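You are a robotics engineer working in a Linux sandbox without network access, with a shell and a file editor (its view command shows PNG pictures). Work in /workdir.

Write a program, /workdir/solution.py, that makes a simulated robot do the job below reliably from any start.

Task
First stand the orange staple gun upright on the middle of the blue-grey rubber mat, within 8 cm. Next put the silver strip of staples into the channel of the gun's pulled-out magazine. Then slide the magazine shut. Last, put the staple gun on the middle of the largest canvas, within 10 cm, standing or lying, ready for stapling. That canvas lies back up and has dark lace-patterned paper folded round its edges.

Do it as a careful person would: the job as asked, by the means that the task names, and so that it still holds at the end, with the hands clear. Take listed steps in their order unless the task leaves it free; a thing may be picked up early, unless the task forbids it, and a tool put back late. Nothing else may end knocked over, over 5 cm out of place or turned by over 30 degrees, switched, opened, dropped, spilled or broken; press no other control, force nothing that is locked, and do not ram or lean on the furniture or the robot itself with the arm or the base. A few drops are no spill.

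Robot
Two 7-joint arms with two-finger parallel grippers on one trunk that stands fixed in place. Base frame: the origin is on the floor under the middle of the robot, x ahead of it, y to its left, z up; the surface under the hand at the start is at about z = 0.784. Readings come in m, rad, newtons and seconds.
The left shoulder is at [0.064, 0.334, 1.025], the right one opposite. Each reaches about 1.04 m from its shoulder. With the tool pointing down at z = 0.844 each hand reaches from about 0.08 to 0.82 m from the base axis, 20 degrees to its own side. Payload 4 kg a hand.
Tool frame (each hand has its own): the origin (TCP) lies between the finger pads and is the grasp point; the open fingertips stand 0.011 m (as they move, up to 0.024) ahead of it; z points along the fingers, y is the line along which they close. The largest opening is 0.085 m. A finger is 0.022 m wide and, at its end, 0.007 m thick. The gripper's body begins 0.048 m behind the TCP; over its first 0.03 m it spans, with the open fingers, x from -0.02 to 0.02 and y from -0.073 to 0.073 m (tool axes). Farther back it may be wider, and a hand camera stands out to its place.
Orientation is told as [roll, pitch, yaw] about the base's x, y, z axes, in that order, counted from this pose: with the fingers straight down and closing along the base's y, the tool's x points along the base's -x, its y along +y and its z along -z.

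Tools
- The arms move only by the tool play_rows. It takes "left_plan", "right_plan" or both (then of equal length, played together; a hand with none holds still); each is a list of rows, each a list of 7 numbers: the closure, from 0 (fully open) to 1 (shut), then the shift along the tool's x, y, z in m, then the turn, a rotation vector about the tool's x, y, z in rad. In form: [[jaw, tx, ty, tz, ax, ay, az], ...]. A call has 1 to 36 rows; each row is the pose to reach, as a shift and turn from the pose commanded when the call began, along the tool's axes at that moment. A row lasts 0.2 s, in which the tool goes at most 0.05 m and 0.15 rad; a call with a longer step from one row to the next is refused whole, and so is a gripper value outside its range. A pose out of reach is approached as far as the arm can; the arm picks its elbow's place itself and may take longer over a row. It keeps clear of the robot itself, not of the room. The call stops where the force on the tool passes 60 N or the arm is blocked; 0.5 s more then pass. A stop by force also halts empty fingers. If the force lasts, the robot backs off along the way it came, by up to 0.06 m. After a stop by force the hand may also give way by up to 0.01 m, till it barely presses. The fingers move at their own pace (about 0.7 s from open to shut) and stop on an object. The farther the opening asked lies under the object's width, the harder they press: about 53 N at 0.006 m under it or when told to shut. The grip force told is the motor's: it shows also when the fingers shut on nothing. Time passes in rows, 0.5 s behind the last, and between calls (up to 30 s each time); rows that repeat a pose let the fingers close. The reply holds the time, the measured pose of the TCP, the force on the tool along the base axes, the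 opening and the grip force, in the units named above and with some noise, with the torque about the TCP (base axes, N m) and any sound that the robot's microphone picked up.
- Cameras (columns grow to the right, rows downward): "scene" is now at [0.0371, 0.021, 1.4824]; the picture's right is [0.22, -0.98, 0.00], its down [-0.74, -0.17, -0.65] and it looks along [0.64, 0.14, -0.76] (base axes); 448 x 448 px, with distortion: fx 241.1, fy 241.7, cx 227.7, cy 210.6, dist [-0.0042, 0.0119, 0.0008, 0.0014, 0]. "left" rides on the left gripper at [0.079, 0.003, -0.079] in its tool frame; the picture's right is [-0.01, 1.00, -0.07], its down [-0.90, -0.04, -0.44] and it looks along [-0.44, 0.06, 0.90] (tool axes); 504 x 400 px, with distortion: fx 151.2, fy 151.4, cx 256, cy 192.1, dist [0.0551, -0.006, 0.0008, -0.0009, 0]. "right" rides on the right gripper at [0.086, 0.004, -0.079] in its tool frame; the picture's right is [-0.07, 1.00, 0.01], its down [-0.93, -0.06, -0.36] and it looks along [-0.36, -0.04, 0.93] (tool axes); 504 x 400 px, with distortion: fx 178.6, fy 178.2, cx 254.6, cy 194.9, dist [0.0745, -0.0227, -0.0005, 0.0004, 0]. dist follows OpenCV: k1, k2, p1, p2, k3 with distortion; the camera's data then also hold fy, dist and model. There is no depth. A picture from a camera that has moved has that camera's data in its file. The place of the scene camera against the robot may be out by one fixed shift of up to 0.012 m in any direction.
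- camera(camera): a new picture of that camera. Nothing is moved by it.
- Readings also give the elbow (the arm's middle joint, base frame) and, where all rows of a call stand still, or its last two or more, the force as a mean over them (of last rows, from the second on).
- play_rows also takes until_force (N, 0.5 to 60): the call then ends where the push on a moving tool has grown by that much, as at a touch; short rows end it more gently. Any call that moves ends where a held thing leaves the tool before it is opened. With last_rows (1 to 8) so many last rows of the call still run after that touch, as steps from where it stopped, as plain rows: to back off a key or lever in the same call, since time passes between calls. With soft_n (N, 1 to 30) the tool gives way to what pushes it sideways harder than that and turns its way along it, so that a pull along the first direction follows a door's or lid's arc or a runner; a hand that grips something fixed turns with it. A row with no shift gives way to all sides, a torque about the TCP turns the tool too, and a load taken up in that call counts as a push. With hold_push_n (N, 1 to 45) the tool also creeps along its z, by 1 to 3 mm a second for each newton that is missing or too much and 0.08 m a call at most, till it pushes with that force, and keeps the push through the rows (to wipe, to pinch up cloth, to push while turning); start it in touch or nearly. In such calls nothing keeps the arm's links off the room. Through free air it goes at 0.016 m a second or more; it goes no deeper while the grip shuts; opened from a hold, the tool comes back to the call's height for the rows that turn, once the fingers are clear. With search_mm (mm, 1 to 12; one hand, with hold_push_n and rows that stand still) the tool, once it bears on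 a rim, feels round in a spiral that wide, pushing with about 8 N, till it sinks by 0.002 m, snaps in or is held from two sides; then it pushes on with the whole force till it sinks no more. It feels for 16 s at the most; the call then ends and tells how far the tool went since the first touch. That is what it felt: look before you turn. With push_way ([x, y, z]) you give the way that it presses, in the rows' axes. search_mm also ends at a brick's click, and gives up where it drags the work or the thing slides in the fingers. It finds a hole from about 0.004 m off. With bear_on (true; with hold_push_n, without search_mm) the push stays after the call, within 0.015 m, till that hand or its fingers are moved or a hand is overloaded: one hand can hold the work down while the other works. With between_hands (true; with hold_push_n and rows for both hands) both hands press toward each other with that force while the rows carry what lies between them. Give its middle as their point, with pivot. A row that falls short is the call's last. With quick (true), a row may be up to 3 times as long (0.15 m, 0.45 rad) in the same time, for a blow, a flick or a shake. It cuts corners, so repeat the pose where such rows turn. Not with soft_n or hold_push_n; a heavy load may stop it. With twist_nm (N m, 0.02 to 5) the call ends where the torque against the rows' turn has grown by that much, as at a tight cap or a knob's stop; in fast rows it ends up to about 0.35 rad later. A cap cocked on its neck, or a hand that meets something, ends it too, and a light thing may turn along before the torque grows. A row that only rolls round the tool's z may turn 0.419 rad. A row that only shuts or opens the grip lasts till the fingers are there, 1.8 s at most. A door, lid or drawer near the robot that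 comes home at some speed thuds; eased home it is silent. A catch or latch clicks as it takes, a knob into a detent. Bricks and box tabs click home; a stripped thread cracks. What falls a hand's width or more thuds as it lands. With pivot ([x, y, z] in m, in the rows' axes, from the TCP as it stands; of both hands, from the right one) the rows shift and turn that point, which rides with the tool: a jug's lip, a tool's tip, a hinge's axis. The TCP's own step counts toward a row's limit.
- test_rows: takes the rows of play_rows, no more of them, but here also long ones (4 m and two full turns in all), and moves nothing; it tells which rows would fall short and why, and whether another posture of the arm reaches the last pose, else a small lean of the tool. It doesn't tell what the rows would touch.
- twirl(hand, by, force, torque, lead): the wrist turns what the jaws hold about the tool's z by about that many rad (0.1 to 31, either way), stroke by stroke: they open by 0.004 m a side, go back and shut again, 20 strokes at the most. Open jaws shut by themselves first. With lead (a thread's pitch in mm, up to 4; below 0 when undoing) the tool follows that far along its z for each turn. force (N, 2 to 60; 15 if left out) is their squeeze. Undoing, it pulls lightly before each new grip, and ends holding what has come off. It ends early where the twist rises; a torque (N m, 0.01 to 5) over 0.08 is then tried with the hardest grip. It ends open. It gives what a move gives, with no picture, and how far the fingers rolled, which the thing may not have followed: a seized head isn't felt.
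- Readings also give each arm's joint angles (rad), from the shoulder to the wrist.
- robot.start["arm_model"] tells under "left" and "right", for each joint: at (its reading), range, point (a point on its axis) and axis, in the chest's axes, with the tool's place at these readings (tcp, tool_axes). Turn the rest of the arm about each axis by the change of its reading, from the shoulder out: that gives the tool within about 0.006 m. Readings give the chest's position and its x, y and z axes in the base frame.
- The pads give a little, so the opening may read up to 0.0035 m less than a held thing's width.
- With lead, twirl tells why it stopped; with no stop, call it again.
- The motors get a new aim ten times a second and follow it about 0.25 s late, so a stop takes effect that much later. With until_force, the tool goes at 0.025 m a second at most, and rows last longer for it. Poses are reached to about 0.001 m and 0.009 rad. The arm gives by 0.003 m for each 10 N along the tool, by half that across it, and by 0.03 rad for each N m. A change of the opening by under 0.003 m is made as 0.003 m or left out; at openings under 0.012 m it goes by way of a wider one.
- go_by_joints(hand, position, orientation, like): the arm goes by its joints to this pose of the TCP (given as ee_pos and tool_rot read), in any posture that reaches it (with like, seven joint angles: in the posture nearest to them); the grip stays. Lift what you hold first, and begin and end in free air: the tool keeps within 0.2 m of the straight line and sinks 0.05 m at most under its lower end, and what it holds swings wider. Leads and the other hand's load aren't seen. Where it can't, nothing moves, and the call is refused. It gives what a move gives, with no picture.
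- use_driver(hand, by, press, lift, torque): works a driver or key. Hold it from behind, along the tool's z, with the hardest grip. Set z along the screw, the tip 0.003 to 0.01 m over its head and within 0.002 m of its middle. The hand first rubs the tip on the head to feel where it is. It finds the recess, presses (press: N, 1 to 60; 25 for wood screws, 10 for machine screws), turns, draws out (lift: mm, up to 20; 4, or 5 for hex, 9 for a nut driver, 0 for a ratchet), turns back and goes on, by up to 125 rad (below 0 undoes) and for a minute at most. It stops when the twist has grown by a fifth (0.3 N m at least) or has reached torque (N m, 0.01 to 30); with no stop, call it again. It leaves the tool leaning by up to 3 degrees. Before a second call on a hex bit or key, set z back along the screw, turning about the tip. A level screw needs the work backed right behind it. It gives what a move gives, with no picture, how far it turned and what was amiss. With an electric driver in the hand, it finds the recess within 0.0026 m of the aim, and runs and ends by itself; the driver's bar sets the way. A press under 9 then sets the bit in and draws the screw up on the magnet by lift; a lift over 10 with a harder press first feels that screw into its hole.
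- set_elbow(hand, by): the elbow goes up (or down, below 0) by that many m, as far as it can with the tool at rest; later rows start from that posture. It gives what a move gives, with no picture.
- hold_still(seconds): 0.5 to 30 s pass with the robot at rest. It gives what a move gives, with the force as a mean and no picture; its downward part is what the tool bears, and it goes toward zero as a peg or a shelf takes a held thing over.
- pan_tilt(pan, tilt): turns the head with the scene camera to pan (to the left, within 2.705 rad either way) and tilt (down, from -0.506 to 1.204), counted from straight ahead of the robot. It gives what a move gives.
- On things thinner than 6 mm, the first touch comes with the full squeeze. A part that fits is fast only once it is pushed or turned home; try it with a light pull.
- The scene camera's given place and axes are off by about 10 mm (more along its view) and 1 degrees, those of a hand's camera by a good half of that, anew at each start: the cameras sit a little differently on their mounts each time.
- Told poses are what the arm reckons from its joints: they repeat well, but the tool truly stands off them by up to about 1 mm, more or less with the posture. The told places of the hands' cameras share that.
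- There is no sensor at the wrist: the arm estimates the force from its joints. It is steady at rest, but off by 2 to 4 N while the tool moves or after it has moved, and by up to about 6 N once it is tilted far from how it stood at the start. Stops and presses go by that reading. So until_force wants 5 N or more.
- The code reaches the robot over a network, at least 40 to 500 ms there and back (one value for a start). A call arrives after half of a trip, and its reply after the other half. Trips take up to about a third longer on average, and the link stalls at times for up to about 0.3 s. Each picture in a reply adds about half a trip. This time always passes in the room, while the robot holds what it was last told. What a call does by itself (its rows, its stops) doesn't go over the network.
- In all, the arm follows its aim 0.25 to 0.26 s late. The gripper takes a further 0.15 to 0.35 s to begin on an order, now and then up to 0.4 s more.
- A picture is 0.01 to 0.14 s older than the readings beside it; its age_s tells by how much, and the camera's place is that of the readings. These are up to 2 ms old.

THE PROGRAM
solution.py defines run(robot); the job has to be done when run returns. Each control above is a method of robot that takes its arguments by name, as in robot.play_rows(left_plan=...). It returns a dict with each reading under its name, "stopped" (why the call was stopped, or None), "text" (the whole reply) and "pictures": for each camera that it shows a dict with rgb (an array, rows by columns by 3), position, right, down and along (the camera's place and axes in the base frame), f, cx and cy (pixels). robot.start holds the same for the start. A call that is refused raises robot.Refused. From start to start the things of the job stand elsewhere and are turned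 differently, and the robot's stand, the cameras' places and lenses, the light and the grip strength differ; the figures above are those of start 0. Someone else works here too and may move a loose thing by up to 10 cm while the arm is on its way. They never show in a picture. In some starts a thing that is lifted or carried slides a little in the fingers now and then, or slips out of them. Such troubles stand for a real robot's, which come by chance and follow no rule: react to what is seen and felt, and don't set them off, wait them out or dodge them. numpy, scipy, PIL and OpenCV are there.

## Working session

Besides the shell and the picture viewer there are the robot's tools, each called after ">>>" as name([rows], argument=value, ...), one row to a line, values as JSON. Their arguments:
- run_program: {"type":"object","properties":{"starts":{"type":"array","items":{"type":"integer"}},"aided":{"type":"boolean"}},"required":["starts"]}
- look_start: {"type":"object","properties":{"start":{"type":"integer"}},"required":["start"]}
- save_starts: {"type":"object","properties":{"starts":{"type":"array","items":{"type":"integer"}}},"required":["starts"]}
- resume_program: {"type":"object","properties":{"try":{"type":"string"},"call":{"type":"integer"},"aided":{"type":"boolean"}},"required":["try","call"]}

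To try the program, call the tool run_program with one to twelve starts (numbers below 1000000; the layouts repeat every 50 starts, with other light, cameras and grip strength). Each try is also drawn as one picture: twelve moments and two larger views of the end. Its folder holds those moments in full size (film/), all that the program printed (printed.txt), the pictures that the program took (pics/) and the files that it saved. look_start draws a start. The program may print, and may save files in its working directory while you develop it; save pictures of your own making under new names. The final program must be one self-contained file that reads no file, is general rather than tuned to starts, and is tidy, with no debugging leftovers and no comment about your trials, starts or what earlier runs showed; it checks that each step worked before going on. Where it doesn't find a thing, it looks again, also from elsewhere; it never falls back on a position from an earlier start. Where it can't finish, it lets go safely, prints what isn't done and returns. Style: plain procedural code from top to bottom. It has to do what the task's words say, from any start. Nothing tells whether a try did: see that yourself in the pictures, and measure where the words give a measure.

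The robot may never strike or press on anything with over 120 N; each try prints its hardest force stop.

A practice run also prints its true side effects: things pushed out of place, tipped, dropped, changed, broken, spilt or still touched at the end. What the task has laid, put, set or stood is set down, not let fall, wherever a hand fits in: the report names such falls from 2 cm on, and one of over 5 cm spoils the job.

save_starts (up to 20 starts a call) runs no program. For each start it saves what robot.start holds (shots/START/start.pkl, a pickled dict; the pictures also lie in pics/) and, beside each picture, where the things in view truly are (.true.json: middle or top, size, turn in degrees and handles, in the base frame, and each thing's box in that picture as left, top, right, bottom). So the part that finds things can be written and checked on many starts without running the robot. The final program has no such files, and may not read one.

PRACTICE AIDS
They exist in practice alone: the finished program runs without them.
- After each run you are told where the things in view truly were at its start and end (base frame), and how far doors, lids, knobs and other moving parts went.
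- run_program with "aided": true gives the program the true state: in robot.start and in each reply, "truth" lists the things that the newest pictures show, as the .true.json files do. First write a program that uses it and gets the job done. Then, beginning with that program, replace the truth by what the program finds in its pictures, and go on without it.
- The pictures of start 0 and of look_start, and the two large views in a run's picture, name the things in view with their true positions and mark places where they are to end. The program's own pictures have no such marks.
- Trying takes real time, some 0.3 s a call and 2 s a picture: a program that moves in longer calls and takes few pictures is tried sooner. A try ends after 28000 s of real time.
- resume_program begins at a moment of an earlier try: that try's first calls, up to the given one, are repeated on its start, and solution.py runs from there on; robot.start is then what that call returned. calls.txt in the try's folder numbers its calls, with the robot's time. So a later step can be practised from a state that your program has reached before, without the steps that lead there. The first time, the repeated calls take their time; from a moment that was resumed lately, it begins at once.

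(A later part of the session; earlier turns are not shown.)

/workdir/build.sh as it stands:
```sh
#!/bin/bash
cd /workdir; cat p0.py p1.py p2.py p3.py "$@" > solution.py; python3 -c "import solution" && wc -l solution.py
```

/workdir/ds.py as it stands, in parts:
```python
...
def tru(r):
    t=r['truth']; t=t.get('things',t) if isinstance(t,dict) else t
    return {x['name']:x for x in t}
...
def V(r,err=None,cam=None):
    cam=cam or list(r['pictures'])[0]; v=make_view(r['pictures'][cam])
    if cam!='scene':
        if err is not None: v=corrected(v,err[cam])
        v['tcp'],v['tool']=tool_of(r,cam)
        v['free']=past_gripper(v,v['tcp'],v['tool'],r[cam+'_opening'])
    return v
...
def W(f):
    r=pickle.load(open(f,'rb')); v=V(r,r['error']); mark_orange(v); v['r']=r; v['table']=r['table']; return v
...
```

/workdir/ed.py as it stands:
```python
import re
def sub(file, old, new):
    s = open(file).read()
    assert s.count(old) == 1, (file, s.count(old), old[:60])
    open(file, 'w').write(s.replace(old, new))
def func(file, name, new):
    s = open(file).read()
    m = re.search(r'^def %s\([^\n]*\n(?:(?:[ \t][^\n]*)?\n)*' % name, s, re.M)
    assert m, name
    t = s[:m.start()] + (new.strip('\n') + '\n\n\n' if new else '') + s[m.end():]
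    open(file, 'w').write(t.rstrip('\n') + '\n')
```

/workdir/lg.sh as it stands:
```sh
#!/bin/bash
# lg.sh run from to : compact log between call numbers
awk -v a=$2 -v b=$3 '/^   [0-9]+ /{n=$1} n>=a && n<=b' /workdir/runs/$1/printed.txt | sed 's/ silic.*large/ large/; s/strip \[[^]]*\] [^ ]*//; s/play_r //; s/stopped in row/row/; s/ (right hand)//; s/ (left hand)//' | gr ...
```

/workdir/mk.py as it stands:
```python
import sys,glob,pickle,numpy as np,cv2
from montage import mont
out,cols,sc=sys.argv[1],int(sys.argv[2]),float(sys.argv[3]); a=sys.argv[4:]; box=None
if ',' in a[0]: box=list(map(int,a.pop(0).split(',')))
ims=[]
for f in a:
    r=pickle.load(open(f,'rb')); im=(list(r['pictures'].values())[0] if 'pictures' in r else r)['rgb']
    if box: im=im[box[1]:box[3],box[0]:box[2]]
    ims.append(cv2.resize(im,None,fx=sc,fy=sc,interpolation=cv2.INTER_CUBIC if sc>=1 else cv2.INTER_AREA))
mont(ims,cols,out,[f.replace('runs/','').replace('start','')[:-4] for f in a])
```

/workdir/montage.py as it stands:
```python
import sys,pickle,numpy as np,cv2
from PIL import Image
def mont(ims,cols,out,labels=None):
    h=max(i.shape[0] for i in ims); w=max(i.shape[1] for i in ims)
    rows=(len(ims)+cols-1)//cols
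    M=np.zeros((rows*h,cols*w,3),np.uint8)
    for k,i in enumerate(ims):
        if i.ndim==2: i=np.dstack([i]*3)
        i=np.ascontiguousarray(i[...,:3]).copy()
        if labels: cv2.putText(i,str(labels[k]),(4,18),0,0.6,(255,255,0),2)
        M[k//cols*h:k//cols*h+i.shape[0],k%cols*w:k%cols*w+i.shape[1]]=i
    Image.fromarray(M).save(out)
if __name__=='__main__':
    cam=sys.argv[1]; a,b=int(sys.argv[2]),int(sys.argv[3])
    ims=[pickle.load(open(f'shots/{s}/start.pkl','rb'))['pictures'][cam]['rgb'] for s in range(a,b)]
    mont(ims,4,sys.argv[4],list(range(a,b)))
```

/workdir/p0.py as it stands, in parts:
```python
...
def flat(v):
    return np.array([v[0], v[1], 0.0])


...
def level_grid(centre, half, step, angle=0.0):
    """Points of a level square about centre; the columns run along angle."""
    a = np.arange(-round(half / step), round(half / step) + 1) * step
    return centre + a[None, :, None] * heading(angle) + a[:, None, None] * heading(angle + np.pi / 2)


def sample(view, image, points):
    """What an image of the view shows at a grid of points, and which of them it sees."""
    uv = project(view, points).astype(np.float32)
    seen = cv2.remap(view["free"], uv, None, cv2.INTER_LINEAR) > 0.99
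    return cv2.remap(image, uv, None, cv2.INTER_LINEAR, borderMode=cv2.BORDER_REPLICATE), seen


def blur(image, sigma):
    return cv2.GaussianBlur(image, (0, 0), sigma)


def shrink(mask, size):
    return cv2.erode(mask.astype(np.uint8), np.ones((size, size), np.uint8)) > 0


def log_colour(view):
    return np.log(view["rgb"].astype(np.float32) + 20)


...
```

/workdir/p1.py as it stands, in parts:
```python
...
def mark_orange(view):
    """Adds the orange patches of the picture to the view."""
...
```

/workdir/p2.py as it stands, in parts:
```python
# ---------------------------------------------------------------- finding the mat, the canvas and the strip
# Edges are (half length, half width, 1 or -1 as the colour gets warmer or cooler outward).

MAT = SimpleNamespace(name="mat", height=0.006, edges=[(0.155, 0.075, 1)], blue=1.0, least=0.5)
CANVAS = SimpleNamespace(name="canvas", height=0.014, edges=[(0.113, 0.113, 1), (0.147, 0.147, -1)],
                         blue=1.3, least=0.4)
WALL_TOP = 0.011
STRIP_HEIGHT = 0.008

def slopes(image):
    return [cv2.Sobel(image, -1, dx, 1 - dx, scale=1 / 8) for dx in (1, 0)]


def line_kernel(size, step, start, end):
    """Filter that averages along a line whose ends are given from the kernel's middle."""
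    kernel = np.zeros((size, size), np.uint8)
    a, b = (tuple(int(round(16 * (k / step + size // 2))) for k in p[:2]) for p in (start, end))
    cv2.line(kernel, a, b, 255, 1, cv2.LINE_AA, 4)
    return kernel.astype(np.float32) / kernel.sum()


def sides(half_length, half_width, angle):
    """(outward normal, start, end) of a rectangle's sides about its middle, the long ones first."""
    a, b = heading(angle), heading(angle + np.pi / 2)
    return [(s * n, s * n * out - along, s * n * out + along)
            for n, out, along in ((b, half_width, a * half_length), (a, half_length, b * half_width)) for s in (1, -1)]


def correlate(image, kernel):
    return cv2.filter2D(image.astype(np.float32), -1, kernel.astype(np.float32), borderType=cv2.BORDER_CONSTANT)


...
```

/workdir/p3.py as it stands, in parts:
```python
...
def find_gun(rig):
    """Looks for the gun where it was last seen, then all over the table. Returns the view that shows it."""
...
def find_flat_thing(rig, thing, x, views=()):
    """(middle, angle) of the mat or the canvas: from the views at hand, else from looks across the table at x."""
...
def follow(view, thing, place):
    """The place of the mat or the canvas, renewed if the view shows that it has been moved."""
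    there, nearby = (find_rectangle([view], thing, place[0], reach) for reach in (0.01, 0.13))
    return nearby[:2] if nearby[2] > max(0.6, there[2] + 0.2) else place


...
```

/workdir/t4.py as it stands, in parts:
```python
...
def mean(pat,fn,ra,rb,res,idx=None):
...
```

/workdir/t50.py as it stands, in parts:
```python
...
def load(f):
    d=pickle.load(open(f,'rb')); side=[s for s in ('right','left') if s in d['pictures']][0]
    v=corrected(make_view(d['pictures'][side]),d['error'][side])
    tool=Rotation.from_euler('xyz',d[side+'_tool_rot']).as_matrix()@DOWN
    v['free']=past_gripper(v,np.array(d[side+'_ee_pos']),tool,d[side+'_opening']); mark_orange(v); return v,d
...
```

```bash
cd /workdir && ./lg.sh 050_start287 160 201 170 | grep -v "go_by\|set_el" | tail -42; echo; grep -E "crown_is_up|take_strip \(|/take_strip|roll_strip None|pic left TRUE" runs/050_start259/printed.txt | sed 's/.*TRUE.*strip/strip/; s/silic.*//' | uniq | cut -c1-120 | head -50
```

```text
   164 pic right TRUE ([0.414  0.104  0.7925] rpy[ 0.   0.  89.4])  large [0.799, -0.032, 0.795] -176.0/0
> find_flat_thing/find_rectangle ([ 0.914  -0.316   0.8004] 1.5010 0.3545) 0.6s
   165 R t278 [0.6369, 0.09, 1.0521] F[-0.3, 0.4, 0.9] o0.0851/0 q[ 0.98  0.92  0.42  0.59  0.24  1.44 -1.2 ] el1.28   
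   167 pic right TRUE ([0.414  0.104  0.7925] rpy[ 0.   0.  89.4])  large [0.799, -0.032, 0.795] -176.0/0
> find_flat_thing/find_rectangle ([ 0.798  -0.048   0.8004] 0.0698 0.4846) 0.6s
   168 R t282 [0.6216, 0.0339, 1.0167] F[-1.8, 1.1, 1.8] o0.0851/0 q[ 1.03  0.77  0.44  1.03  0.28  1.15 -1.26] el1.33   
   170 pic right TRUE ([0.414  0.104  0.7925] rpy[ 0.   0.  89.4])  large [0.799, -0.032, 0.795] -176.0/0
> find_flat_thing/find_rectangle ([ 0.802  -0.072   0.8004] 0.0698 0.4031) 0.6s
> put_gun_on_canvas/find_flat_thing ([ 0.802  -0.072   0.8004] 0.0698) 2.5s
   171 R t287 [0.2231, -0.017, 1.0597] F[-1.7, -1.4, -2.1] o0.0851/0 q[ 1.08 -0.13  0.04  1.99 -0.07  0.93  0.22] el1.44   
   173 pic right TRUE ([0.414  0.104  0.7925] rpy[ 0.   0.  89.4])  large [0.799, -0.032, 0.795] -176.0/0
> find_gun/search_gun (([0.4168 0.1047 0.7919] rpy[-0.3 -0.3 90.2]) 0.9048) 0.4s
> follow/find_rectangle ([ 0.806  -0.072   0.8004] 0.0349 0.1856) 0.3s
> follow/find_rectangle ([0.706  0.012  0.8004] 0.0349 0.2164) 0.4s
> put_gun_on_canvas/follow ([ 0.802  -0.072   0.8004] 0.0698) 0.7s
> put_gun_on_canvas/place_on_canvas ([ 0.797  -0.077   0.7864] rpy[ 0.   0.  44.5]) 0.3s
   176 R t300 [0.4168, -0.0255, 0.965] F[1.5, -3.0, -3.1] o0.0680/0 q[-0.74  1.5  -1.67  2.12  1.08  0.47  0.42] el1.06   
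   178 pic right TRUE ([0.414  0.104  0.7925] rpy[ 0.   0.  89.4])  large [0.799, -0.032, 0.795] -176.0/0
> come_up_to_gun/fit_resting_gun (([0.4155 0.1035 0.7924] rpy[-0.3 -0.1 89.4]) 0.9038) 0.0s
   180 R t308 [0.4142, 0.0814, 0.9233] F[0.5, -2.7, -2.7] o0.0680/0 q[-0.44  1.56 -1.56  2.08  1.72  0.37 -0.17] el1.04 10  
   181 R t310 [0.4145, 0.0812, 0.9234] F[-0.7, -2.0, -3.1] o0.0207/66 q[-0.44  1.56 -1.56  2.08  1.74  0.38 -0.19] el1.04   
   182 R t312 [0.4144, 0.0811, 0.9527] F[0.5, -2.1, -8.7] o0.0207/67 q[-0.44  1.49 -1.61  2.07  1.62  0.38 -0.14] el1.06   
   184 R t314 [0.4151, 0.0818, 0.9727] F[0.6, -2.0, -8.0] o0.0207/66 q[-0.41  1.58 -1.77  2.07  1.66  0.58 -0.18] el1.03   
   185 R t316 [0.543, 0.0184, 0.972] F[0.4, -1.6, -8.0] o0.0207/66 q[-0.55  1.6  -1.77  1.95  1.72  0.59 -0.22] el1.02   
   186 R t318 [0.6709, -0.0407, 0.9719] F[-0.3, -1.9, -5.0] o0.0207/67 q[-0.57  1.6  -1.77  1.77  1.85  0.61 -0.31] el1.02   
   187 R t320 [0.7814, -0.0929, 0.9723] F[-0.5, -1.2, -5.6] o0.0207/66 q[-0.53  1.6  -1.77  1.56  2.    0.63 -0.41] el1.02   
   188 R t324 [0.7814, -0.0926, 0.9237] F[-0.8, 0.0, -3.5] o0.0207/67 q[-0.55  1.69 -1.72  1.58  2.1   0.57 -0.44] el0.98 7 row 20: the force on the tool changed by as mu
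   189 R t325 [0.7813, -0.0927, 0.9236] F[-0.5, -0.9, -2.9] o0.0207/67 q[-0.55  1.69 -1.72  1.58  2.1   0.57 -0.44] el0.98 7 row 3: the force on the tool changed by as mu
   190 R t327 [0.7814, -0.0925, 0.9237] F[-0.1, -0.6, -0.6] o0.0507/0 q[-0.54  1.68 -1.72  1.57  2.08  0.58 -0.43] el0.99   
   191 R t328 [0.7418, -0.1316, 0.9456] F[-0.3, 0.6, -0.6] o0.0507/0 q[-0.67  1.64 -1.74  1.72  2.06  0.61 -0.47] el1.00   
   192 R t329 [0.7417, -0.1317, 0.9969] F[0.0, 0.2, -1.0] o0.0507/0 q[-0.66  1.55 -1.78  1.7   1.94  0.65 -0.44] el1.04   
   195 R t342 [0.581, -0.2591, 1.0168] F[-0.1, -1.2, -1.1] o0.0851/0 q[-0.39  0.47 -0.28  1.54 -0.54  1.07  1.62] el1.40   
   197 pic right TRUE ([ 0.798  -0.077   0.7875] rpy[ 0.   0.  44.6])  large [0.799, -0.032, 0.795] -176.0/0
> find_gun/search_gun (([ 0.8448 -0.3072  0.7924] rpy[  -0.1   -0.  -102.6]) 0.2676) 0.4s
   198 R t347 [0.6383, 0.035, 1.0169] F[-2.4, -0.3, 2.7] o0.0851/0 q[ 1.14  1.    1.08  0.79 -0.31  1.38 -1.1 ] el1.25   
   200 pic right TRUE ([ 0.798  -0.077   0.7875] rpy[ 0.   0.  44.6])  large [0.799, -0.032, 0.795] -176.0/0
> find_gun/search_gun (([ 0.7985 -0.0773  0.7912] rpy[-0.3 -0.2 44.9]) 0.9039) 0.4s
> follow/find_rectangle ([ 0.802  -0.076   0.8004] 0.0698 0.3935) 0.3s
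> follow/find_rectangle ([ 0.802  -0.076   0.8004] 0.0698 0.3935) 0.4s
> put_gun_on_canvas/follow ([ 0.802  -0.072   0.8004] 0.0698) 0.7s
END t 354.0 calls 201
                                                                                                                                                                          

strip [0.334, 0.264, 0.782] -86.0/0 
> do_job/take_strip True 5.4s
strip [0.369, 0.259, 0.784] -77.0/90 
> do_job/take_strip False 9.7s
> do_job/roll_strip None 0.1s
strip [0.58, 0.254, 0.782] 91.0/180 
> take_strip/crown_is_up False 0.0s
   235 pic left TRUE 
   236 pic left TRUE 
   237 pic left TRUE 
   238 pic left TRUE 
   241 pic left TRUE 
   242 pic left TRUE 
   243 pic left TRUE 
   244 pic left TRUE 
> do_job/take_strip False 11.4s
> do_job/roll_strip None 0.1s
strip [0.581, 0.252, 0.784] -90.0/90 
> do_job/take_strip False 5.5s
> do_job/roll_strip None 0.1s
strip [0.579, 0.253, 0.782] -89.0/0 
> take_strip/crown_is_up True 0.0s
strip [0.579, 0.253, 0.782] -90.0/0 
> do_job/take_strip True 10.8s
strip [0.476, 0.147, 0.82] -3.0/0 
strip [0.477, 0.146, 0.791] -3.0/0 
```

```bash
cd /workdir && ls runs/050_start287/*flat*; ./lg.sh 050_start287 150 163 170 | grep rect; python3 mk.py v/o52.png 3 1 runs/050_start287/*flat*.pkl runs/050_start287/s197*.pkl; grep -h "put_gun_on_canvas/find_flat_thing" -B1 runs/0[2-5]*/printed.txt | grep find_rect | awk '{print $(NF-1)}' | tr -d ')' | sort -n | head -20 | tr '\n' ' '
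```

```text
runs/050_start287/s161_find_flat_thing.pkl
runs/050_start287/s164_find_flat_thing.pkl
runs/050_start287/s167_find_flat_thing.pkl
runs/050_start287/s170_find_flat_thing.pkl
> find_flat_thing/find_rectangle ([ 0.802  -0.072   0.8004] 0.0698 0.3862) 0.6s
0.4031 0.5524 0.5697 0.5717 0.5836 0.6183 0.6308 0.6309 0.6332 0.6355 0.6461 0.6490 0.6714 0.6884 0.6889 0.6899 0.6918 0.6918 0.6926 0.6936 
```

View /workdir/v/o52.png

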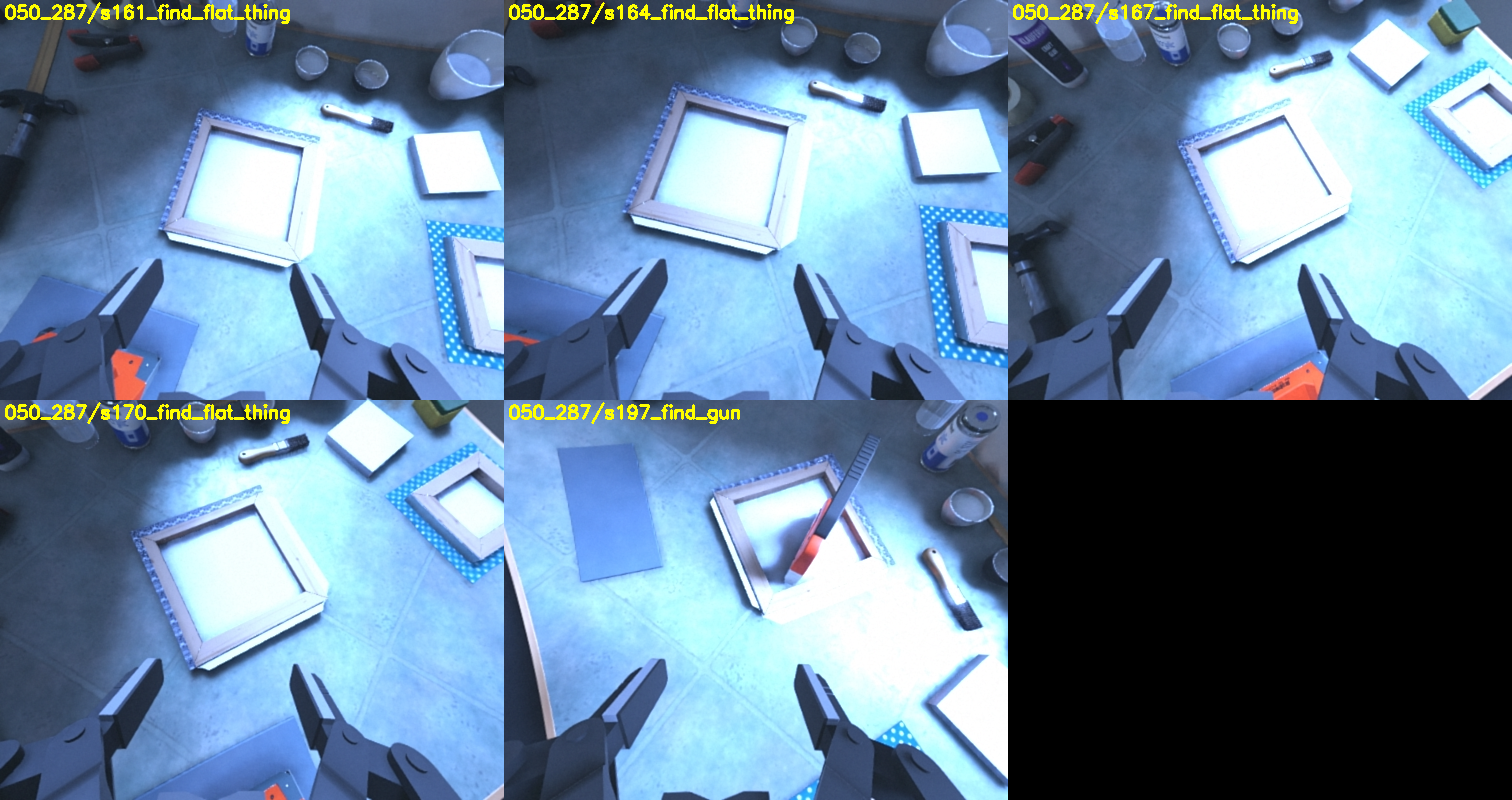

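```bash
cd /workdir && ls runs/*/s*find_flat_thing.pkl runs/*/s*find_canvas*.pkl 2>/dev/null | sed 's/.*runs.\([0-9]*\)_.*s[0-9]*_\(.*\).pkl/\1 \2/' | sort | uniq -c | tr '\n' ';'; python3 - <<'E'
import pickle,glob
r=pickle.load(open('runs/050_start287/s161_find_flat_thing.pkl','rb'))
t=r['truth']; t=t.get('things',t) if isinstance(t,dict) else t
for x in t:
    if 'canvas' in x['name']: print(x)
E
```

```text
      4 012 find_canvas;     12 016 find_flat_thing;     18 017 find_flat_thing;     24 020 find_flat_thing;     62 024 find_flat_thing;     20 028 find_flat_thing;     12 029 find_flat_thing;      2 032 find_flat_thing;     16 038 find_flat_thing;      4 039 find_flat_thing;     16 040 find_flat_thing;      4 041 find_flat_thing;      4 042 find_flat_thing;      4 043 find_flat_thing;      4 044 find_flat_thing;      4 045 find_flat_thing;      6 046 find_flat_thing;      4 047 find_flat_thing;      6 048 find_flat_thing;     18 050 find_flat_thing;{'name': 'large canvas', 'centre': [0.799, -0.032, 0.795], 'size': [0.305, 0.305, 0.016], 'yaw': -176.0, 'tilt': 0, 'foot_top_z': [0.787, 0.803]}
```

```bash
cd /workdir && cat > t51.py <<'E'
from ds import *
from multiprocessing import Pool
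cv2.setNumThreads(1)
files=[f for f in sorted(glob.glob('runs/*/s*find_flat_thing.pkl')) if int(f[5:8]) in (16,17,20,24,28,29,38,43,48,50)]
step=0.004
def feats(f):
    try: v=W(f); T=tru(v['r'])
    except Exception as e: return None
    if 'large canvas' not in T: return None
    c=np.array(T['large canvas']['centre']); size=T['large canvas']['size'][0]
    centre=np.array([0.83,-0.1,v['table']+0.014]); reach=0.42
    radius=np.hypot(0.152,0.152)+3*step
    grid=level_grid(centre,reach+radius,step)
    colour=blur(log_colour(v),1.0)
    col,seen=sample(v,colour,grid)
    seen=shrink(seen&(sample(v,v['to_orange'],grid)[0]>0),5)
    def nrm(img,s,fl):
        g=np.array(slopes(blur(img,s))); return seen*g/np.hypot(norm(g,axis=0),fl)
    w=nrm(col[...,0]-1.3*col[...,2],1.2,0.015)
    g=nrm(col.mean(-1),0.8,0.015)
    rg=nrm(col[...,0]-1.15*col[...,1],1.2,0.008)
    u=np.array([g[0]**2-g[1]**2,2*g[0]*g[1]])
    allowed=norm(grid-centre,axis=-1)<reach
    d=norm((grid-c)[...,:2],axis=-1)
    out=[]
    for angle in np.radians(np.arange(0,90,2)):
        F=[]
        for a in (0.113,0.147):
            L=[(n,line_kernel(2*int(radius/step)+1,step,p,q)/4) for n,p,q in sides(a,a,angle)]
            k=[sum(n[i]*l for n,l in L) for i in (0,1)]
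            for fld in (w,g,rg): F.append(sum(correlate(fld[i],k[i]) for i in (0,1)))
            k=[sum((n[0]**2-n[1]**2)*l for n,l in L),sum(2*n[0]*n[1]*l for n,l in L)]
            F.append(sum(correlate(u[i],k[i]) for i in (0,1)))
        F=np.array(F)
        keep=np.zeros(d.shape,bool)
        for s in (F[0]-F[4],F[3]+F[7],F[0]-F[4]+F[3]+F[7]-F[1],F[2]-F[6]+F[3]+F[7]):
            s=np.where(allowed,s,-9).astype(np.float32)
            pk=(s==cv2.dilate(s,np.ones((5,5))))&allowed
            keep|=pk&(s>=np.sort(s[pk])[-8])
        out.append(np.c_[F[:,keep].T,d[keep]])
    return f,size,np.concatenate(out)
if __name__=='__main__':
    with Pool(2) as p: R=[r for r in p.map(feats,files) if r]
    pickle.dump(R,open('canv.pkl','wb')); print(len(R),sorted(set(r[1] for r in R)))
E
time python3 t51.py
```

```text
192 [0.305]
real	4m28.960s
user	8m50.118s
sys	0m1.009s
```

```bash
cd /workdir && cat > t52.py <<'E'
import pickle,numpy as np
from scipy.optimize import minimize
np.set_printoptions(precision=2,suppress=True,linewidth=200)
R=[r for r in pickle.load(open('canv.pkl','rb')) if (r[2][:,-1]<0.016).any()]
print(len(R))
def ev(w):
    o=[]
    for f,_,A in R:
        s=A[:,:-1]@w; d=A[:,-1]
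        o.append((s[d<0.016].max(),s[(d>0.025)].max(),s[d>0.1].max()))
    return np.array(o)
def rep(w):
    w=np.array(w,float); w/=np.abs(w).sum(); o=ev(w)
    print(w,'true',np.sort(o[:,0])[[0,1,2,4,8,20,95]],'far',np.sort(o[:,2])[[-1,-2,-5,-20]],'margin',np.sort(o[:,0]-o[:,1])[[0,1,2,4,8]],'farmargin',np.sort(o[:,0]-o[:,2])[[0,1,2,4]])
T=np.array([A[A[:,-1]<0.016][np.argmax(A[A[:,-1]<0.016][:,:-1]@[1,-1,0,1,-1,0,0,1])][:-1] for _,_,A in R])
print('inner w g rg u | outer w g rg u'); print(T.mean(0)); print(T.std(0))
for w in ([1,0,0,0,-1,0,0,0],[0,0,1,0,0,0,-1,0],[0,0,0,1,0,0,0,1],[1,0,0,1,-1,0,0,1],[1,-1,0,0,-1,0,0,0],[1,-1,0,1,-1,0,0,1],[0,-1,1,0,0,0,-1,0],[1,0,1,0,-1,0,-1,0],[1,-2,1,0,-1,0,-1,0],[0,0,1,1,0,0,-1,1],[1,-1,1,1,-1,0,-1,1]): rep(w)
E
python3 t52.py
```

```text
192
inner w g rg u | outer w g rg u
[ 0.78 -0.57  0.86  0.62 -0.6  -0.35 -0.63  0.47]
[0.19 0.16 0.15 0.11 0.19 0.24 0.21 0.09]
[ 0.5  0.   0.   0.  -0.5  0.   0.   0. ] true [0.26 0.3  0.34 0.42 0.42 0.57 0.75] far [0.49 0.49 0.46 0.42] margin [-0.1  -0.08 -0.01  0.04  0.04] farmargin [-0.09 -0.07 -0.01  0.04]
[ 0.   0.   0.5  0.   0.   0.  -0.5  0. ] true [0.4  0.4  0.41 0.41 0.43 0.6  0.8 ] far [0.49 0.48 0.44 0.4 ] margin [0.01 0.04 0.04 0.04 0.06] farmargin [0.04 0.04 0.04 0.05]
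[0.  0.  0.  0.5 0.  0.  0.  0.5] true [0.31 0.32 0.33 0.33 0.41 0.49 0.64] far [0.37 0.37 0.37 0.34] margin [-0.18 -0.12 -0.12 -0.09 -0.07] farmargin [0.04 0.04 0.06 0.06]
[ 0.25  0.    0.    0.25 -0.25  0.    0.    0.25] true [0.36 0.36 0.36 0.36 0.41 0.55 0.65] far [0.4  0.4  0.34 0.31] margin [0.05 0.06 0.07 0.08 0.08] farmargin [0.07 0.08 0.08 0.08]
[ 0.33 -0.33  0.    0.   -0.33  0.    0.    0.  ] true [0.29 0.3  0.31 0.31 0.32 0.52 0.66] far [0.44 0.44 0.37 0.36] margin [-0.03 -0.01  0.01  0.02  0.03] farmargin [0.02 0.02 0.02 0.02]
[ 0.2 -0.2  0.   0.2 -0.2  0.   0.   0.2] true [0.3  0.3  0.3  0.31 0.4  0.47 0.62] far [0.4  0.39 0.33 0.31] margin [0.   0.02 0.04 0.04 0.05] farmargin [0.05 0.05 0.05 0.05]
[ 0.   -0.33  0.33  0.    0.    0.   -0.33  0.  ] true [0.3  0.31 0.31 0.31 0.47 0.54 0.7 ] far [0.41 0.41 0.38 0.35] margin [-0.05  0.01  0.01  0.01  0.03] farmargin [0.03 0.03 0.03 0.04]
[ 0.25  0.    0.25  0.   -0.25  0.   -0.25  0.  ] true [0.3  0.32 0.41 0.41 0.43 0.58 0.77] far [0.48 0.48 0.46 0.4 ] margin [-0.05 -0.03  0.04  0.04  0.05] farmargin [-0.05 -0.03  0.04  0.04]
[ 0.17 -0.33  0.17  0.   -0.17  0.   -0.17  0.  ] true [0.31 0.31 0.31 0.32 0.43 0.52 0.69] far [0.42 0.42 0.37 0.35] margin [-0.    0.    0.02  0.03  0.05] farmargin [0.02 0.02 0.03 0.03]
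[ 0.    0.    0.25  0.25  0.    0.   -0.25  0.25] true [0.35 0.35 0.36 0.36 0.45 0.54 0.7 ] far [0.38 0.37 0.33 0.3 ] margin [0.02 0.02 0.05 0.06 0.07] farmargin [0.08 0.08 0.08 0.09]
[ 0.14 -0.14  0.14  0.14 -0.14  0.   -0.14  0.14] true [0.32 0.32 0.32 0.33 0.42 0.52 0.67] far [0.4  0.4  0.34 0.32] margin [0.04 0.05 0.05 0.05 0.06] farmargin [0.05 0.05 0.05 0.05]
```

```bash
cd /workdir && cat >> t52.py <<'E'
print()
Ws=[np.array(w,float)/np.abs(w).sum() for w in ([1,0,0,0,-1,0,0,0],[0,0,1,0,0,0,-1,0],[0,0,1,1,0,0,-1,1],[1,0,0,1,-1,0,0,1],[0,0,2,1,0,0,-2,1],[1,0,1,2,-1,0,-1,2])]
O=[ev(w) for w in Ws]
for i in np.argsort(O[0][:,0])[:16]: print(R[i][0][5:26],*[o[i] for o in O])
print()
for i in np.argsort(-O[2][:,2])[:6]: print(R[i][0][5:26],*[o[i] for o in O])
E
python3 t52.py | tail -24
```

```text
050_start287/s161_fin [0.26 0.36 0.35] [0.41 0.36 0.36] [0.5  0.42 0.3 ] [0.4  0.31 0.29] [0.47 0.38 0.32] [0.42 0.35 0.29]
050_start287/s170_fin [0.3  0.37 0.37] [0.53 0.33 0.33] [0.54 0.44 0.22] [0.41 0.32 0.24] [0.54 0.4  0.25] [0.43 0.35 0.23]
050_start287/s164_fin [0.34 0.35 0.35] [0.57 0.4  0.4 ] [0.6  0.48 0.31] [0.46 0.37 0.28] [0.58 0.44 0.33] [0.51 0.43 0.29]
020_start5/s207_find_ [0.42 0.37 0.37] [0.41 0.35 0.35] [0.35 0.27 0.27] [0.36 0.28 0.28] [0.37 0.3  0.3 ] [0.35 0.27 0.27]
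020_start5/s251_find_ [0.42 0.38 0.38] [0.4  0.36 0.36] [0.35 0.27 0.27] [0.36 0.28 0.28] [0.37 0.3  0.3 ] [0.36 0.28 0.28]
020_start5/s229_find_ [0.42 0.38 0.38] [0.4  0.35 0.35] [0.36 0.27 0.27] [0.36 0.28 0.28] [0.37 0.29 0.29] [0.36 0.27 0.27]
020_start5/s218_find_ [0.42 0.37 0.37] [0.41 0.35 0.35] [0.36 0.27 0.27] [0.36 0.28 0.28] [0.37 0.3  0.3 ] [0.36 0.27 0.27]
020_start5/s240_find_ [0.42 0.38 0.38] [0.41 0.36 0.36] [0.36 0.27 0.27] [0.36 0.28 0.28] [0.37 0.3  0.3 ] [0.36 0.28 0.28]
020_start5/s262_find_ [0.42 0.39 0.39] [0.41 0.37 0.37] [0.36 0.27 0.27] [0.36 0.28 0.28] [0.37 0.3  0.3 ] [0.36 0.27 0.27]
050_start287/s167_fin [0.44 0.42 0.34] [0.43 0.39 0.36] [0.44 0.3  0.25] [0.44 0.31 0.24] [0.43 0.33 0.28] [0.44 0.3  0.24]
050_start259/s406_fin [0.44 0.34 0.32] [0.69 0.48 0.36] [0.59 0.39 0.29] [0.46 0.32 0.29] [0.63 0.42 0.3 ] [0.53 0.35 0.29]
017_start14/s281_find [0.49 0.45 0.45] [0.51 0.41 0.41] [0.42 0.3  0.29] [0.41 0.31 0.31] [0.45 0.32 0.32] [0.41 0.3  0.3 ]
017_start14/s284_find [0.52 0.42 0.42] [0.55 0.4  0.4 ] [0.45 0.31 0.3 ] [0.44 0.32 0.32] [0.48 0.32 0.32] [0.45 0.31 0.31]
017_start14/s238_find [0.52 0.41 0.41] [0.59 0.39 0.39] [0.47 0.35 0.3 ] [0.43 0.32 0.32] [0.51 0.35 0.29] [0.45 0.31 0.31]
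017_start14/s241_find [0.53 0.43 0.43] [0.56 0.41 0.41] [0.46 0.3  0.3 ] [0.45 0.33 0.33] [0.48 0.32 0.32] [0.46 0.31 0.31]
048_start15/s012_find [0.55 0.34 0.34] [0.62 0.48 0.33] [0.57 0.49 0.21] [0.54 0.4  0.21] [0.59 0.49 0.25] [0.56 0.45 0.21]

038_start900018/s168_ [0.75 0.49 0.49] [0.87 0.44 0.44] [0.76 0.45 0.38] [0.68 0.43 0.4 ] [0.8  0.45 0.4 ] [0.72 0.43 0.39]
038_start900018/s171_ [0.75 0.48 0.48] [0.86 0.46 0.43] [0.78 0.43 0.37] [0.67 0.42 0.4 ] [0.8  0.44 0.39] [0.72 0.42 0.39]
038_start232/s164_fin [0.66 0.48 0.38] [0.8  0.47 0.38] [0.69 0.4  0.34] [0.65 0.41 0.33] [0.73 0.42 0.35] [0.67 0.4  0.33]
038_start238/s172_fin [0.68 0.46 0.46] [0.76 0.54 0.46] [0.66 0.51 0.33] [0.61 0.45 0.33] [0.69 0.51 0.37] [0.63 0.48 0.33]
020_start22/s143_find [0.76 0.44 0.44] [0.76 0.48 0.37] [0.63 0.56 0.33] [0.63 0.5  0.36] [0.66 0.54 0.34] [0.63 0.53 0.34]
020_start22/s140_find [0.56 0.44 0.44] [0.56 0.39 0.38] [0.47 0.45 0.32] [0.47 0.42 0.35] [0.5  0.43 0.34] [0.47 0.43 0.34]
```

```bash
cd /workdir && grep -h "do_job/find_flat_thing" -B1 runs/0[2-5]*/printed.txt | grep find_rect | awk '{print $(NF-1)}' | tr -d ')' | sort -n | head -20 | tr '\n' ' '; cat > t53.py <<'E'
from ds import *
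from multiprocessing import Pool
cv2.setNumThreads(1)
runs=[d for d in sorted(glob.glob('runs/0*')) if int(d[5:8]) in (16,17,20,24,28,29,38,50)]
step=0.004
def feats(run):
    try:
        fs=sorted(glob.glob(run+'/s*_survey.pkl')); last=pickle.load(open(sorted(glob.glob(run+'/s*find_gun.pkl'))[0],'rb'))
    except Exception: return None
    rs=[pickle.load(open(f,'rb')) for f in fs]; views=[V(r,last['error']) for r in rs]
    cs=[tru(r)['silicone iron rest']['centre'] for r in rs if 'silicone iron rest' in tru(r)]
    if np.ptp(cs,axis=0).max()>0.005: return None
    c=np.array(cs[0]); centre=np.array([0.47,0,last['table']+0.006]); reach=0.3
    radius=np.hypot(0.155,0.075)+3*step
    grid=level_grid(centre,reach+radius,step); tot=0; cnt=0
    for v in views:
        mark_orange(v)
        col,seen=sample(v,blur(log_colour(v),1.0),grid)
        seen=shrink(seen&(sample(v,v['to_orange'],grid)[0]>0),5)
        def nrm(img,s,fl):
            g=np.array(slopes(blur(img,s))); return seen*g/np.hypot(norm(g,axis=0),fl)
        w=nrm(col[...,0]-col[...,2],1.2,0.015); g=nrm(col.mean(-1),0.8,0.015)
        tot=tot+np.array([w,g,[g[0]**2-g[1]**2,2*g[0]*g[1]]]); cnt=cnt+seen
    w,g,u=tot/np.maximum(cnt,1)
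    allowed=norm(grid-centre,axis=-1)<reach; d=norm((grid-c)[...,:2],axis=-1); out=[]
    for angle in np.radians(np.arange(0,180,2)):
        L=[(n,line_kernel(2*int(radius/step)+1,step,p,q)*norm(p-q)/0.92) for n,p,q in sides(0.155,0.075,angle)]
        k=[sum(n[i]*l for n,l in L) for i in (0,1)]
        F=[sum(correlate(fld[i],k[i]) for i in (0,1)) for fld in (w,g)]
        k=[sum((n[0]**2-n[1]**2)*l for n,l in L),sum(2*n[0]*n[1]*l for n,l in L)]
        F=np.array(F+[sum(correlate(u[i],k[i]) for i in (0,1))]); keep=np.zeros(d.shape,bool)
        for s in (F[0],F[2],2*F[0]+F[2]):
            s=np.where(allowed,s,-9).astype(np.float32); pk=(s==cv2.dilate(s,np.ones((5,5))))&allowed
            keep|=pk&(s>=np.sort(s[pk])[-8])
        out.append(np.c_[F[:,keep].T,d[keep]])
    return run,np.concatenate(out)
if __name__=='__main__':
    with Pool(2) as p: R=[r for r in p.map(feats,runs) if r]
    print(len(R))
    for w in ([1,0,0],[2,0,1],[1,0,1]):
        w=np.array(w)/sum(w); o=[]
        for f,A in R:
            s=A[:,:-1]@w; d=A[:,-1]; o.append((s[d<0.016].max(),s[d>0.025].max(),s[d>0.1].max()))
        o=np.array(o).round(2); print(w,np.sort(o[:,0])[:6],np.sort(o[:,0]-o[:,1])[:5],np.sort(o[:,2])[-4:])
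E
time python3 t53.py
```

```text
0.6512 0.7047 0.7047 0.7047 0.7047 0.7047 0.7047 0.7047 0.7047 0.7140 0.7789 0.7852 0.8150 0.8186 0.8192 0.8207 0.8473 0.8555 0.8592 0.8606 48
[1. 0. 0.] [0.82 0.82 0.82 0.82 0.82 0.82] [0.2  0.21 0.21 0.23 0.23] [0.5  0.51 0.51 0.52]
[0.6667 0.     0.3333] [0.68 0.68 0.69 0.69 0.69 0.7 ] [0.21 0.21 0.21 0.21 0.22] [0.42 0.43 0.44 0.44]
[0.5 0.  0.5] [0.62 0.62 0.62 0.62 0.62 0.63] [0.17 0.19 0.19 0.19 0.22] [0.4  0.42 0.43 0.43]
real	0m41.337s
user	1m20.132s
sys	0m0.579s
```

```bash
cd /workdir && python3 - <<'E'
from ed import *
sub('p2.py','''# Edges are (half length, half width, 1 or -1 as the colour gets warmer or cooler outward).

MAT = SimpleNamespace(name="mat", height=0.006, edges=[(0.155, 0.075, 1)], blue=1.0, least=0.5)
CANVAS = SimpleNamespace(name="canvas", height=0.014, edges=[(0.113, 0.113, 1), (0.147, 0.147, -1)],
                         blue=1.3, least=0.4)
''','''# Edges are (half length, half width, 1 or -1 as the colour gets warmer or cooler outward).
# Warmth is a weighted sum of the logarithms of red, green and blue.

MAT = SimpleNamespace(name="mat", height=0.006, edges=[(0.155, 0.075, 1)], warmth=[1.0, 0.0, -1.0], least=0.48)
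CANVAS = SimpleNamespace(name="canvas", height=0.014, edges=[(0.113, 0.113, 1), (0.147, 0.147, -1)],
                         warmth=[1.9, -2.2, 0.0], least=0.42)
''')
func('p2.py','find_rectangle','''def edge_directions(image, sigma):
    """The image's slopes, each about 1 long where there is an edge at all."""
    slope = np.array(slopes(blur(image, sigma)))
    return slope / np.hypot(norm(slope, axis=0), 0.015)


def either_way(v):
    """A level direction with its angle doubled, which is the same for its opposite."""
    return [v[0] ** 2 - v[1] ** 2, 2 * v[0] * v[1]]


def find_rectangle(views, thing, centre, reach):
    """The likeliest place of the mat or the canvas within reach of centre, as (middle, angle, score)."""
    step = 0.004
    radius = max(np.hypot(a, b) for a, b, _ in thing.edges) + 3 * step
    grid = level_grid(centre, reach + radius, step)
    total, count = 0.0, 0.0
    for view in views:
        colour, seen = sample(view, blur(log_colour(view), 1.0), grid)
        seen = shrink(seen & (sample(view, view["to_orange"], grid)[0] > 0), 5)
        warmer, brighter = edge_directions(colour @ thing.warmth, 1.2), edge_directions(colour.mean(-1), 0.8)
        total = total + seen * np.array([*2 * warmer, *either_way(brighter)]) / 3
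        count = count + seen
    field = total / np.maximum(count, 1)
    allowed = (norm(grid - centre, axis=-1) < reach).astype(np.uint8)
    best = (centre, 0.0, -1.0)
    for angle in np.radians(np.arange(0, 180, 2)):
        lines = [([*sign * n[:2], *either_way(n)], norm(p - q), line_kernel(2 * int(radius / step) + 1, step, p, q))
                 for a, b, sign in thing.edges for n, p, q in sides(a, b, angle)]
        score = sum(correlate(field[k], sum(way[k] * length * line for way, length, line in lines)) for k in range(4))
        _, top, _, (col, row) = cv2.minMaxLoc(score / sum(line[1] for line in lines), allowed)
        best = max(best, (grid[row, col], angle, top), key=lambda found: found[2])
    return best
''')
E
cat > t54.py <<'E'
from ds import *
from multiprocessing import Pool
cv2.setNumThreads(1)
files=[f for f in sorted(glob.glob('runs/*/s*find_gun.pkl')) if int(f[5:8]) in (20,24,28,29,38,50)]
def one(f):
    v=W(f); T=tru(v['r']); o=[]
    if 'staple gun' not in T: return o
    for thing,name in ((MAT,'silicone iron rest'),(CANVAS,'large canvas')):
        if name not in T: continue
        c=flat(T[name]['centre'])+(v['table']+thing.height)*Z
        on=norm(flat(c)-flat(T['staple gun']['centre']))<0.1
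        a=find_rectangle([v],thing,c,0.01); b=find_rectangle([v],thing,c,0.13)
        o.append((thing.name,on,a[2],b[2],norm(b[0]-c),f[5:24]))
    return o
def two(f):
    v=W(f); T=tru(v['r'])
    if 'large canvas' not in T: return None
    b=find_rectangle([v],CANVAS,np.array([0.83,0,v['table']+0.014]),0.3)
    return b[2],norm(flat(b[0])-flat(T['large canvas']['centre'])),f[5:24]
if __name__=='__main__':
    with Pool(2) as p:
        R=sum(p.map(one,files),[])
        S=[s for s in p.map(two,[f for f in sorted(glob.glob('runs/*/s*find_flat_thing.pkl')) if int(f[5:8]) in (24,28,29,38,50)]) if s]
    for n in ('mat','canvas'):
        for on in (True,False):
            r=[x for x in R if x[0]==n and x[1]==on]
            print(n,on,len(r),'true',np.percentile([x[2] for x in r],[0,3,10,25,50]).round(2),'false',sorted([(round(x[3],2),round(x[2],2),round(float(x[4]),2),x[5]) for x in r if x[4]>0.025])[-3:])
    print(len(S),[(round(s[0],2),round(float(s[1]),3),s[2]) for s in sorted(S)[:8]],max(s[1] for s in S))
E
time python3 t54.py
```

```text
mat True 137 true [0.35 0.35 0.36 0.45 0.53] false [(0.5, 0.46, 0.13, '038_start238/s072_f'), (0.53, 0.52, 0.11, '038_start134/s072_f'), (0.53, 0.52, 0.12, '038_start134/s166_f')]
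mat False 76 true [0.07 0.38 0.47 0.54 0.68] false [(0.14, 0.07, 0.13, '050_start287/s200_f')]
canvas True 39 true [0.34 0.45 0.46 0.59 0.64] false [(0.45, 0.45, 0.04, '029_start15/s197_fi')]
canvas False 187 true [0.   0.   0.   0.   0.04] false [(0.35, 0.23, 0.04, '050_start253/s042_f'), (0.35, 0.3, 0.05, '050_start259/s072_f'), (0.36, 0.29, 0.05, '050_start259/s412_f')]
128 [(0.45, 0.008, '050_start287/s167_f'), (0.46, 0.021, '050_start287/s161_f'), (0.53, 0.013, '050_start287/s170_f'), (0.55, 0.022, '038_start1010/s155_'), (0.55, 0.025, '038_start1010/s158_'), (0.56, 0.014, '050_start287/s164_f'), (0.61, 0.007, '038_start238/s169_f'), (0.61, 0.005, '050_start253/s157_f')] 0.025238858928247936
real	5m14.817s
user	10m8.097s
sys	0m1.598s
```

```bash
cd /workdir && python3 - <<'E'
from ed import *
sub('p3.py','max(0.6, there[2] + 0.2)','max(0.5, there[2] + 0.17)')
E
cat mg.sh; cp p?.py old/v6/; ./build.sh dbg.py
```

```text
#!/bin/bash
# margins
for d in /workdir/runs/$1_*; do f=$d/printed.txt
x=$(grep -E "speckle_in_channel" $f | awk '{printf "%.1f ", $3*1000}'); c=$(grep -E "centre_on_channel" $f | sed 's/.*\]) //; s/).*//' | awk '{printf "%.1f ", $1}')
g=$(grep -E "search_gun|fit_resting_gun|^> fit look" $f | sed 's/ guess.*//; s/.*\]) //; s/).*//' | awk '{printf "%.2f ", $1}')
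h=$(grep -E "^> .*/find_strips" $f | sed 's/^[^]]*\] //; s/).*//' | awk '{printf "%.2f ", $2}')
k=$(grep -E "survey/calibrate" $f | sed 's/.*\] //; s/).*//' | awk '{printf "%s ", $2}')
echo "${d##*start} cal $k| strip $h| sp $x| ch $c| gun $g"; grep -E "^(Setback|While|Not done|Traceback|REFUSED|[A-Za-z]*Error)" $f | cut -c1-160; done
1323 solution.py
```

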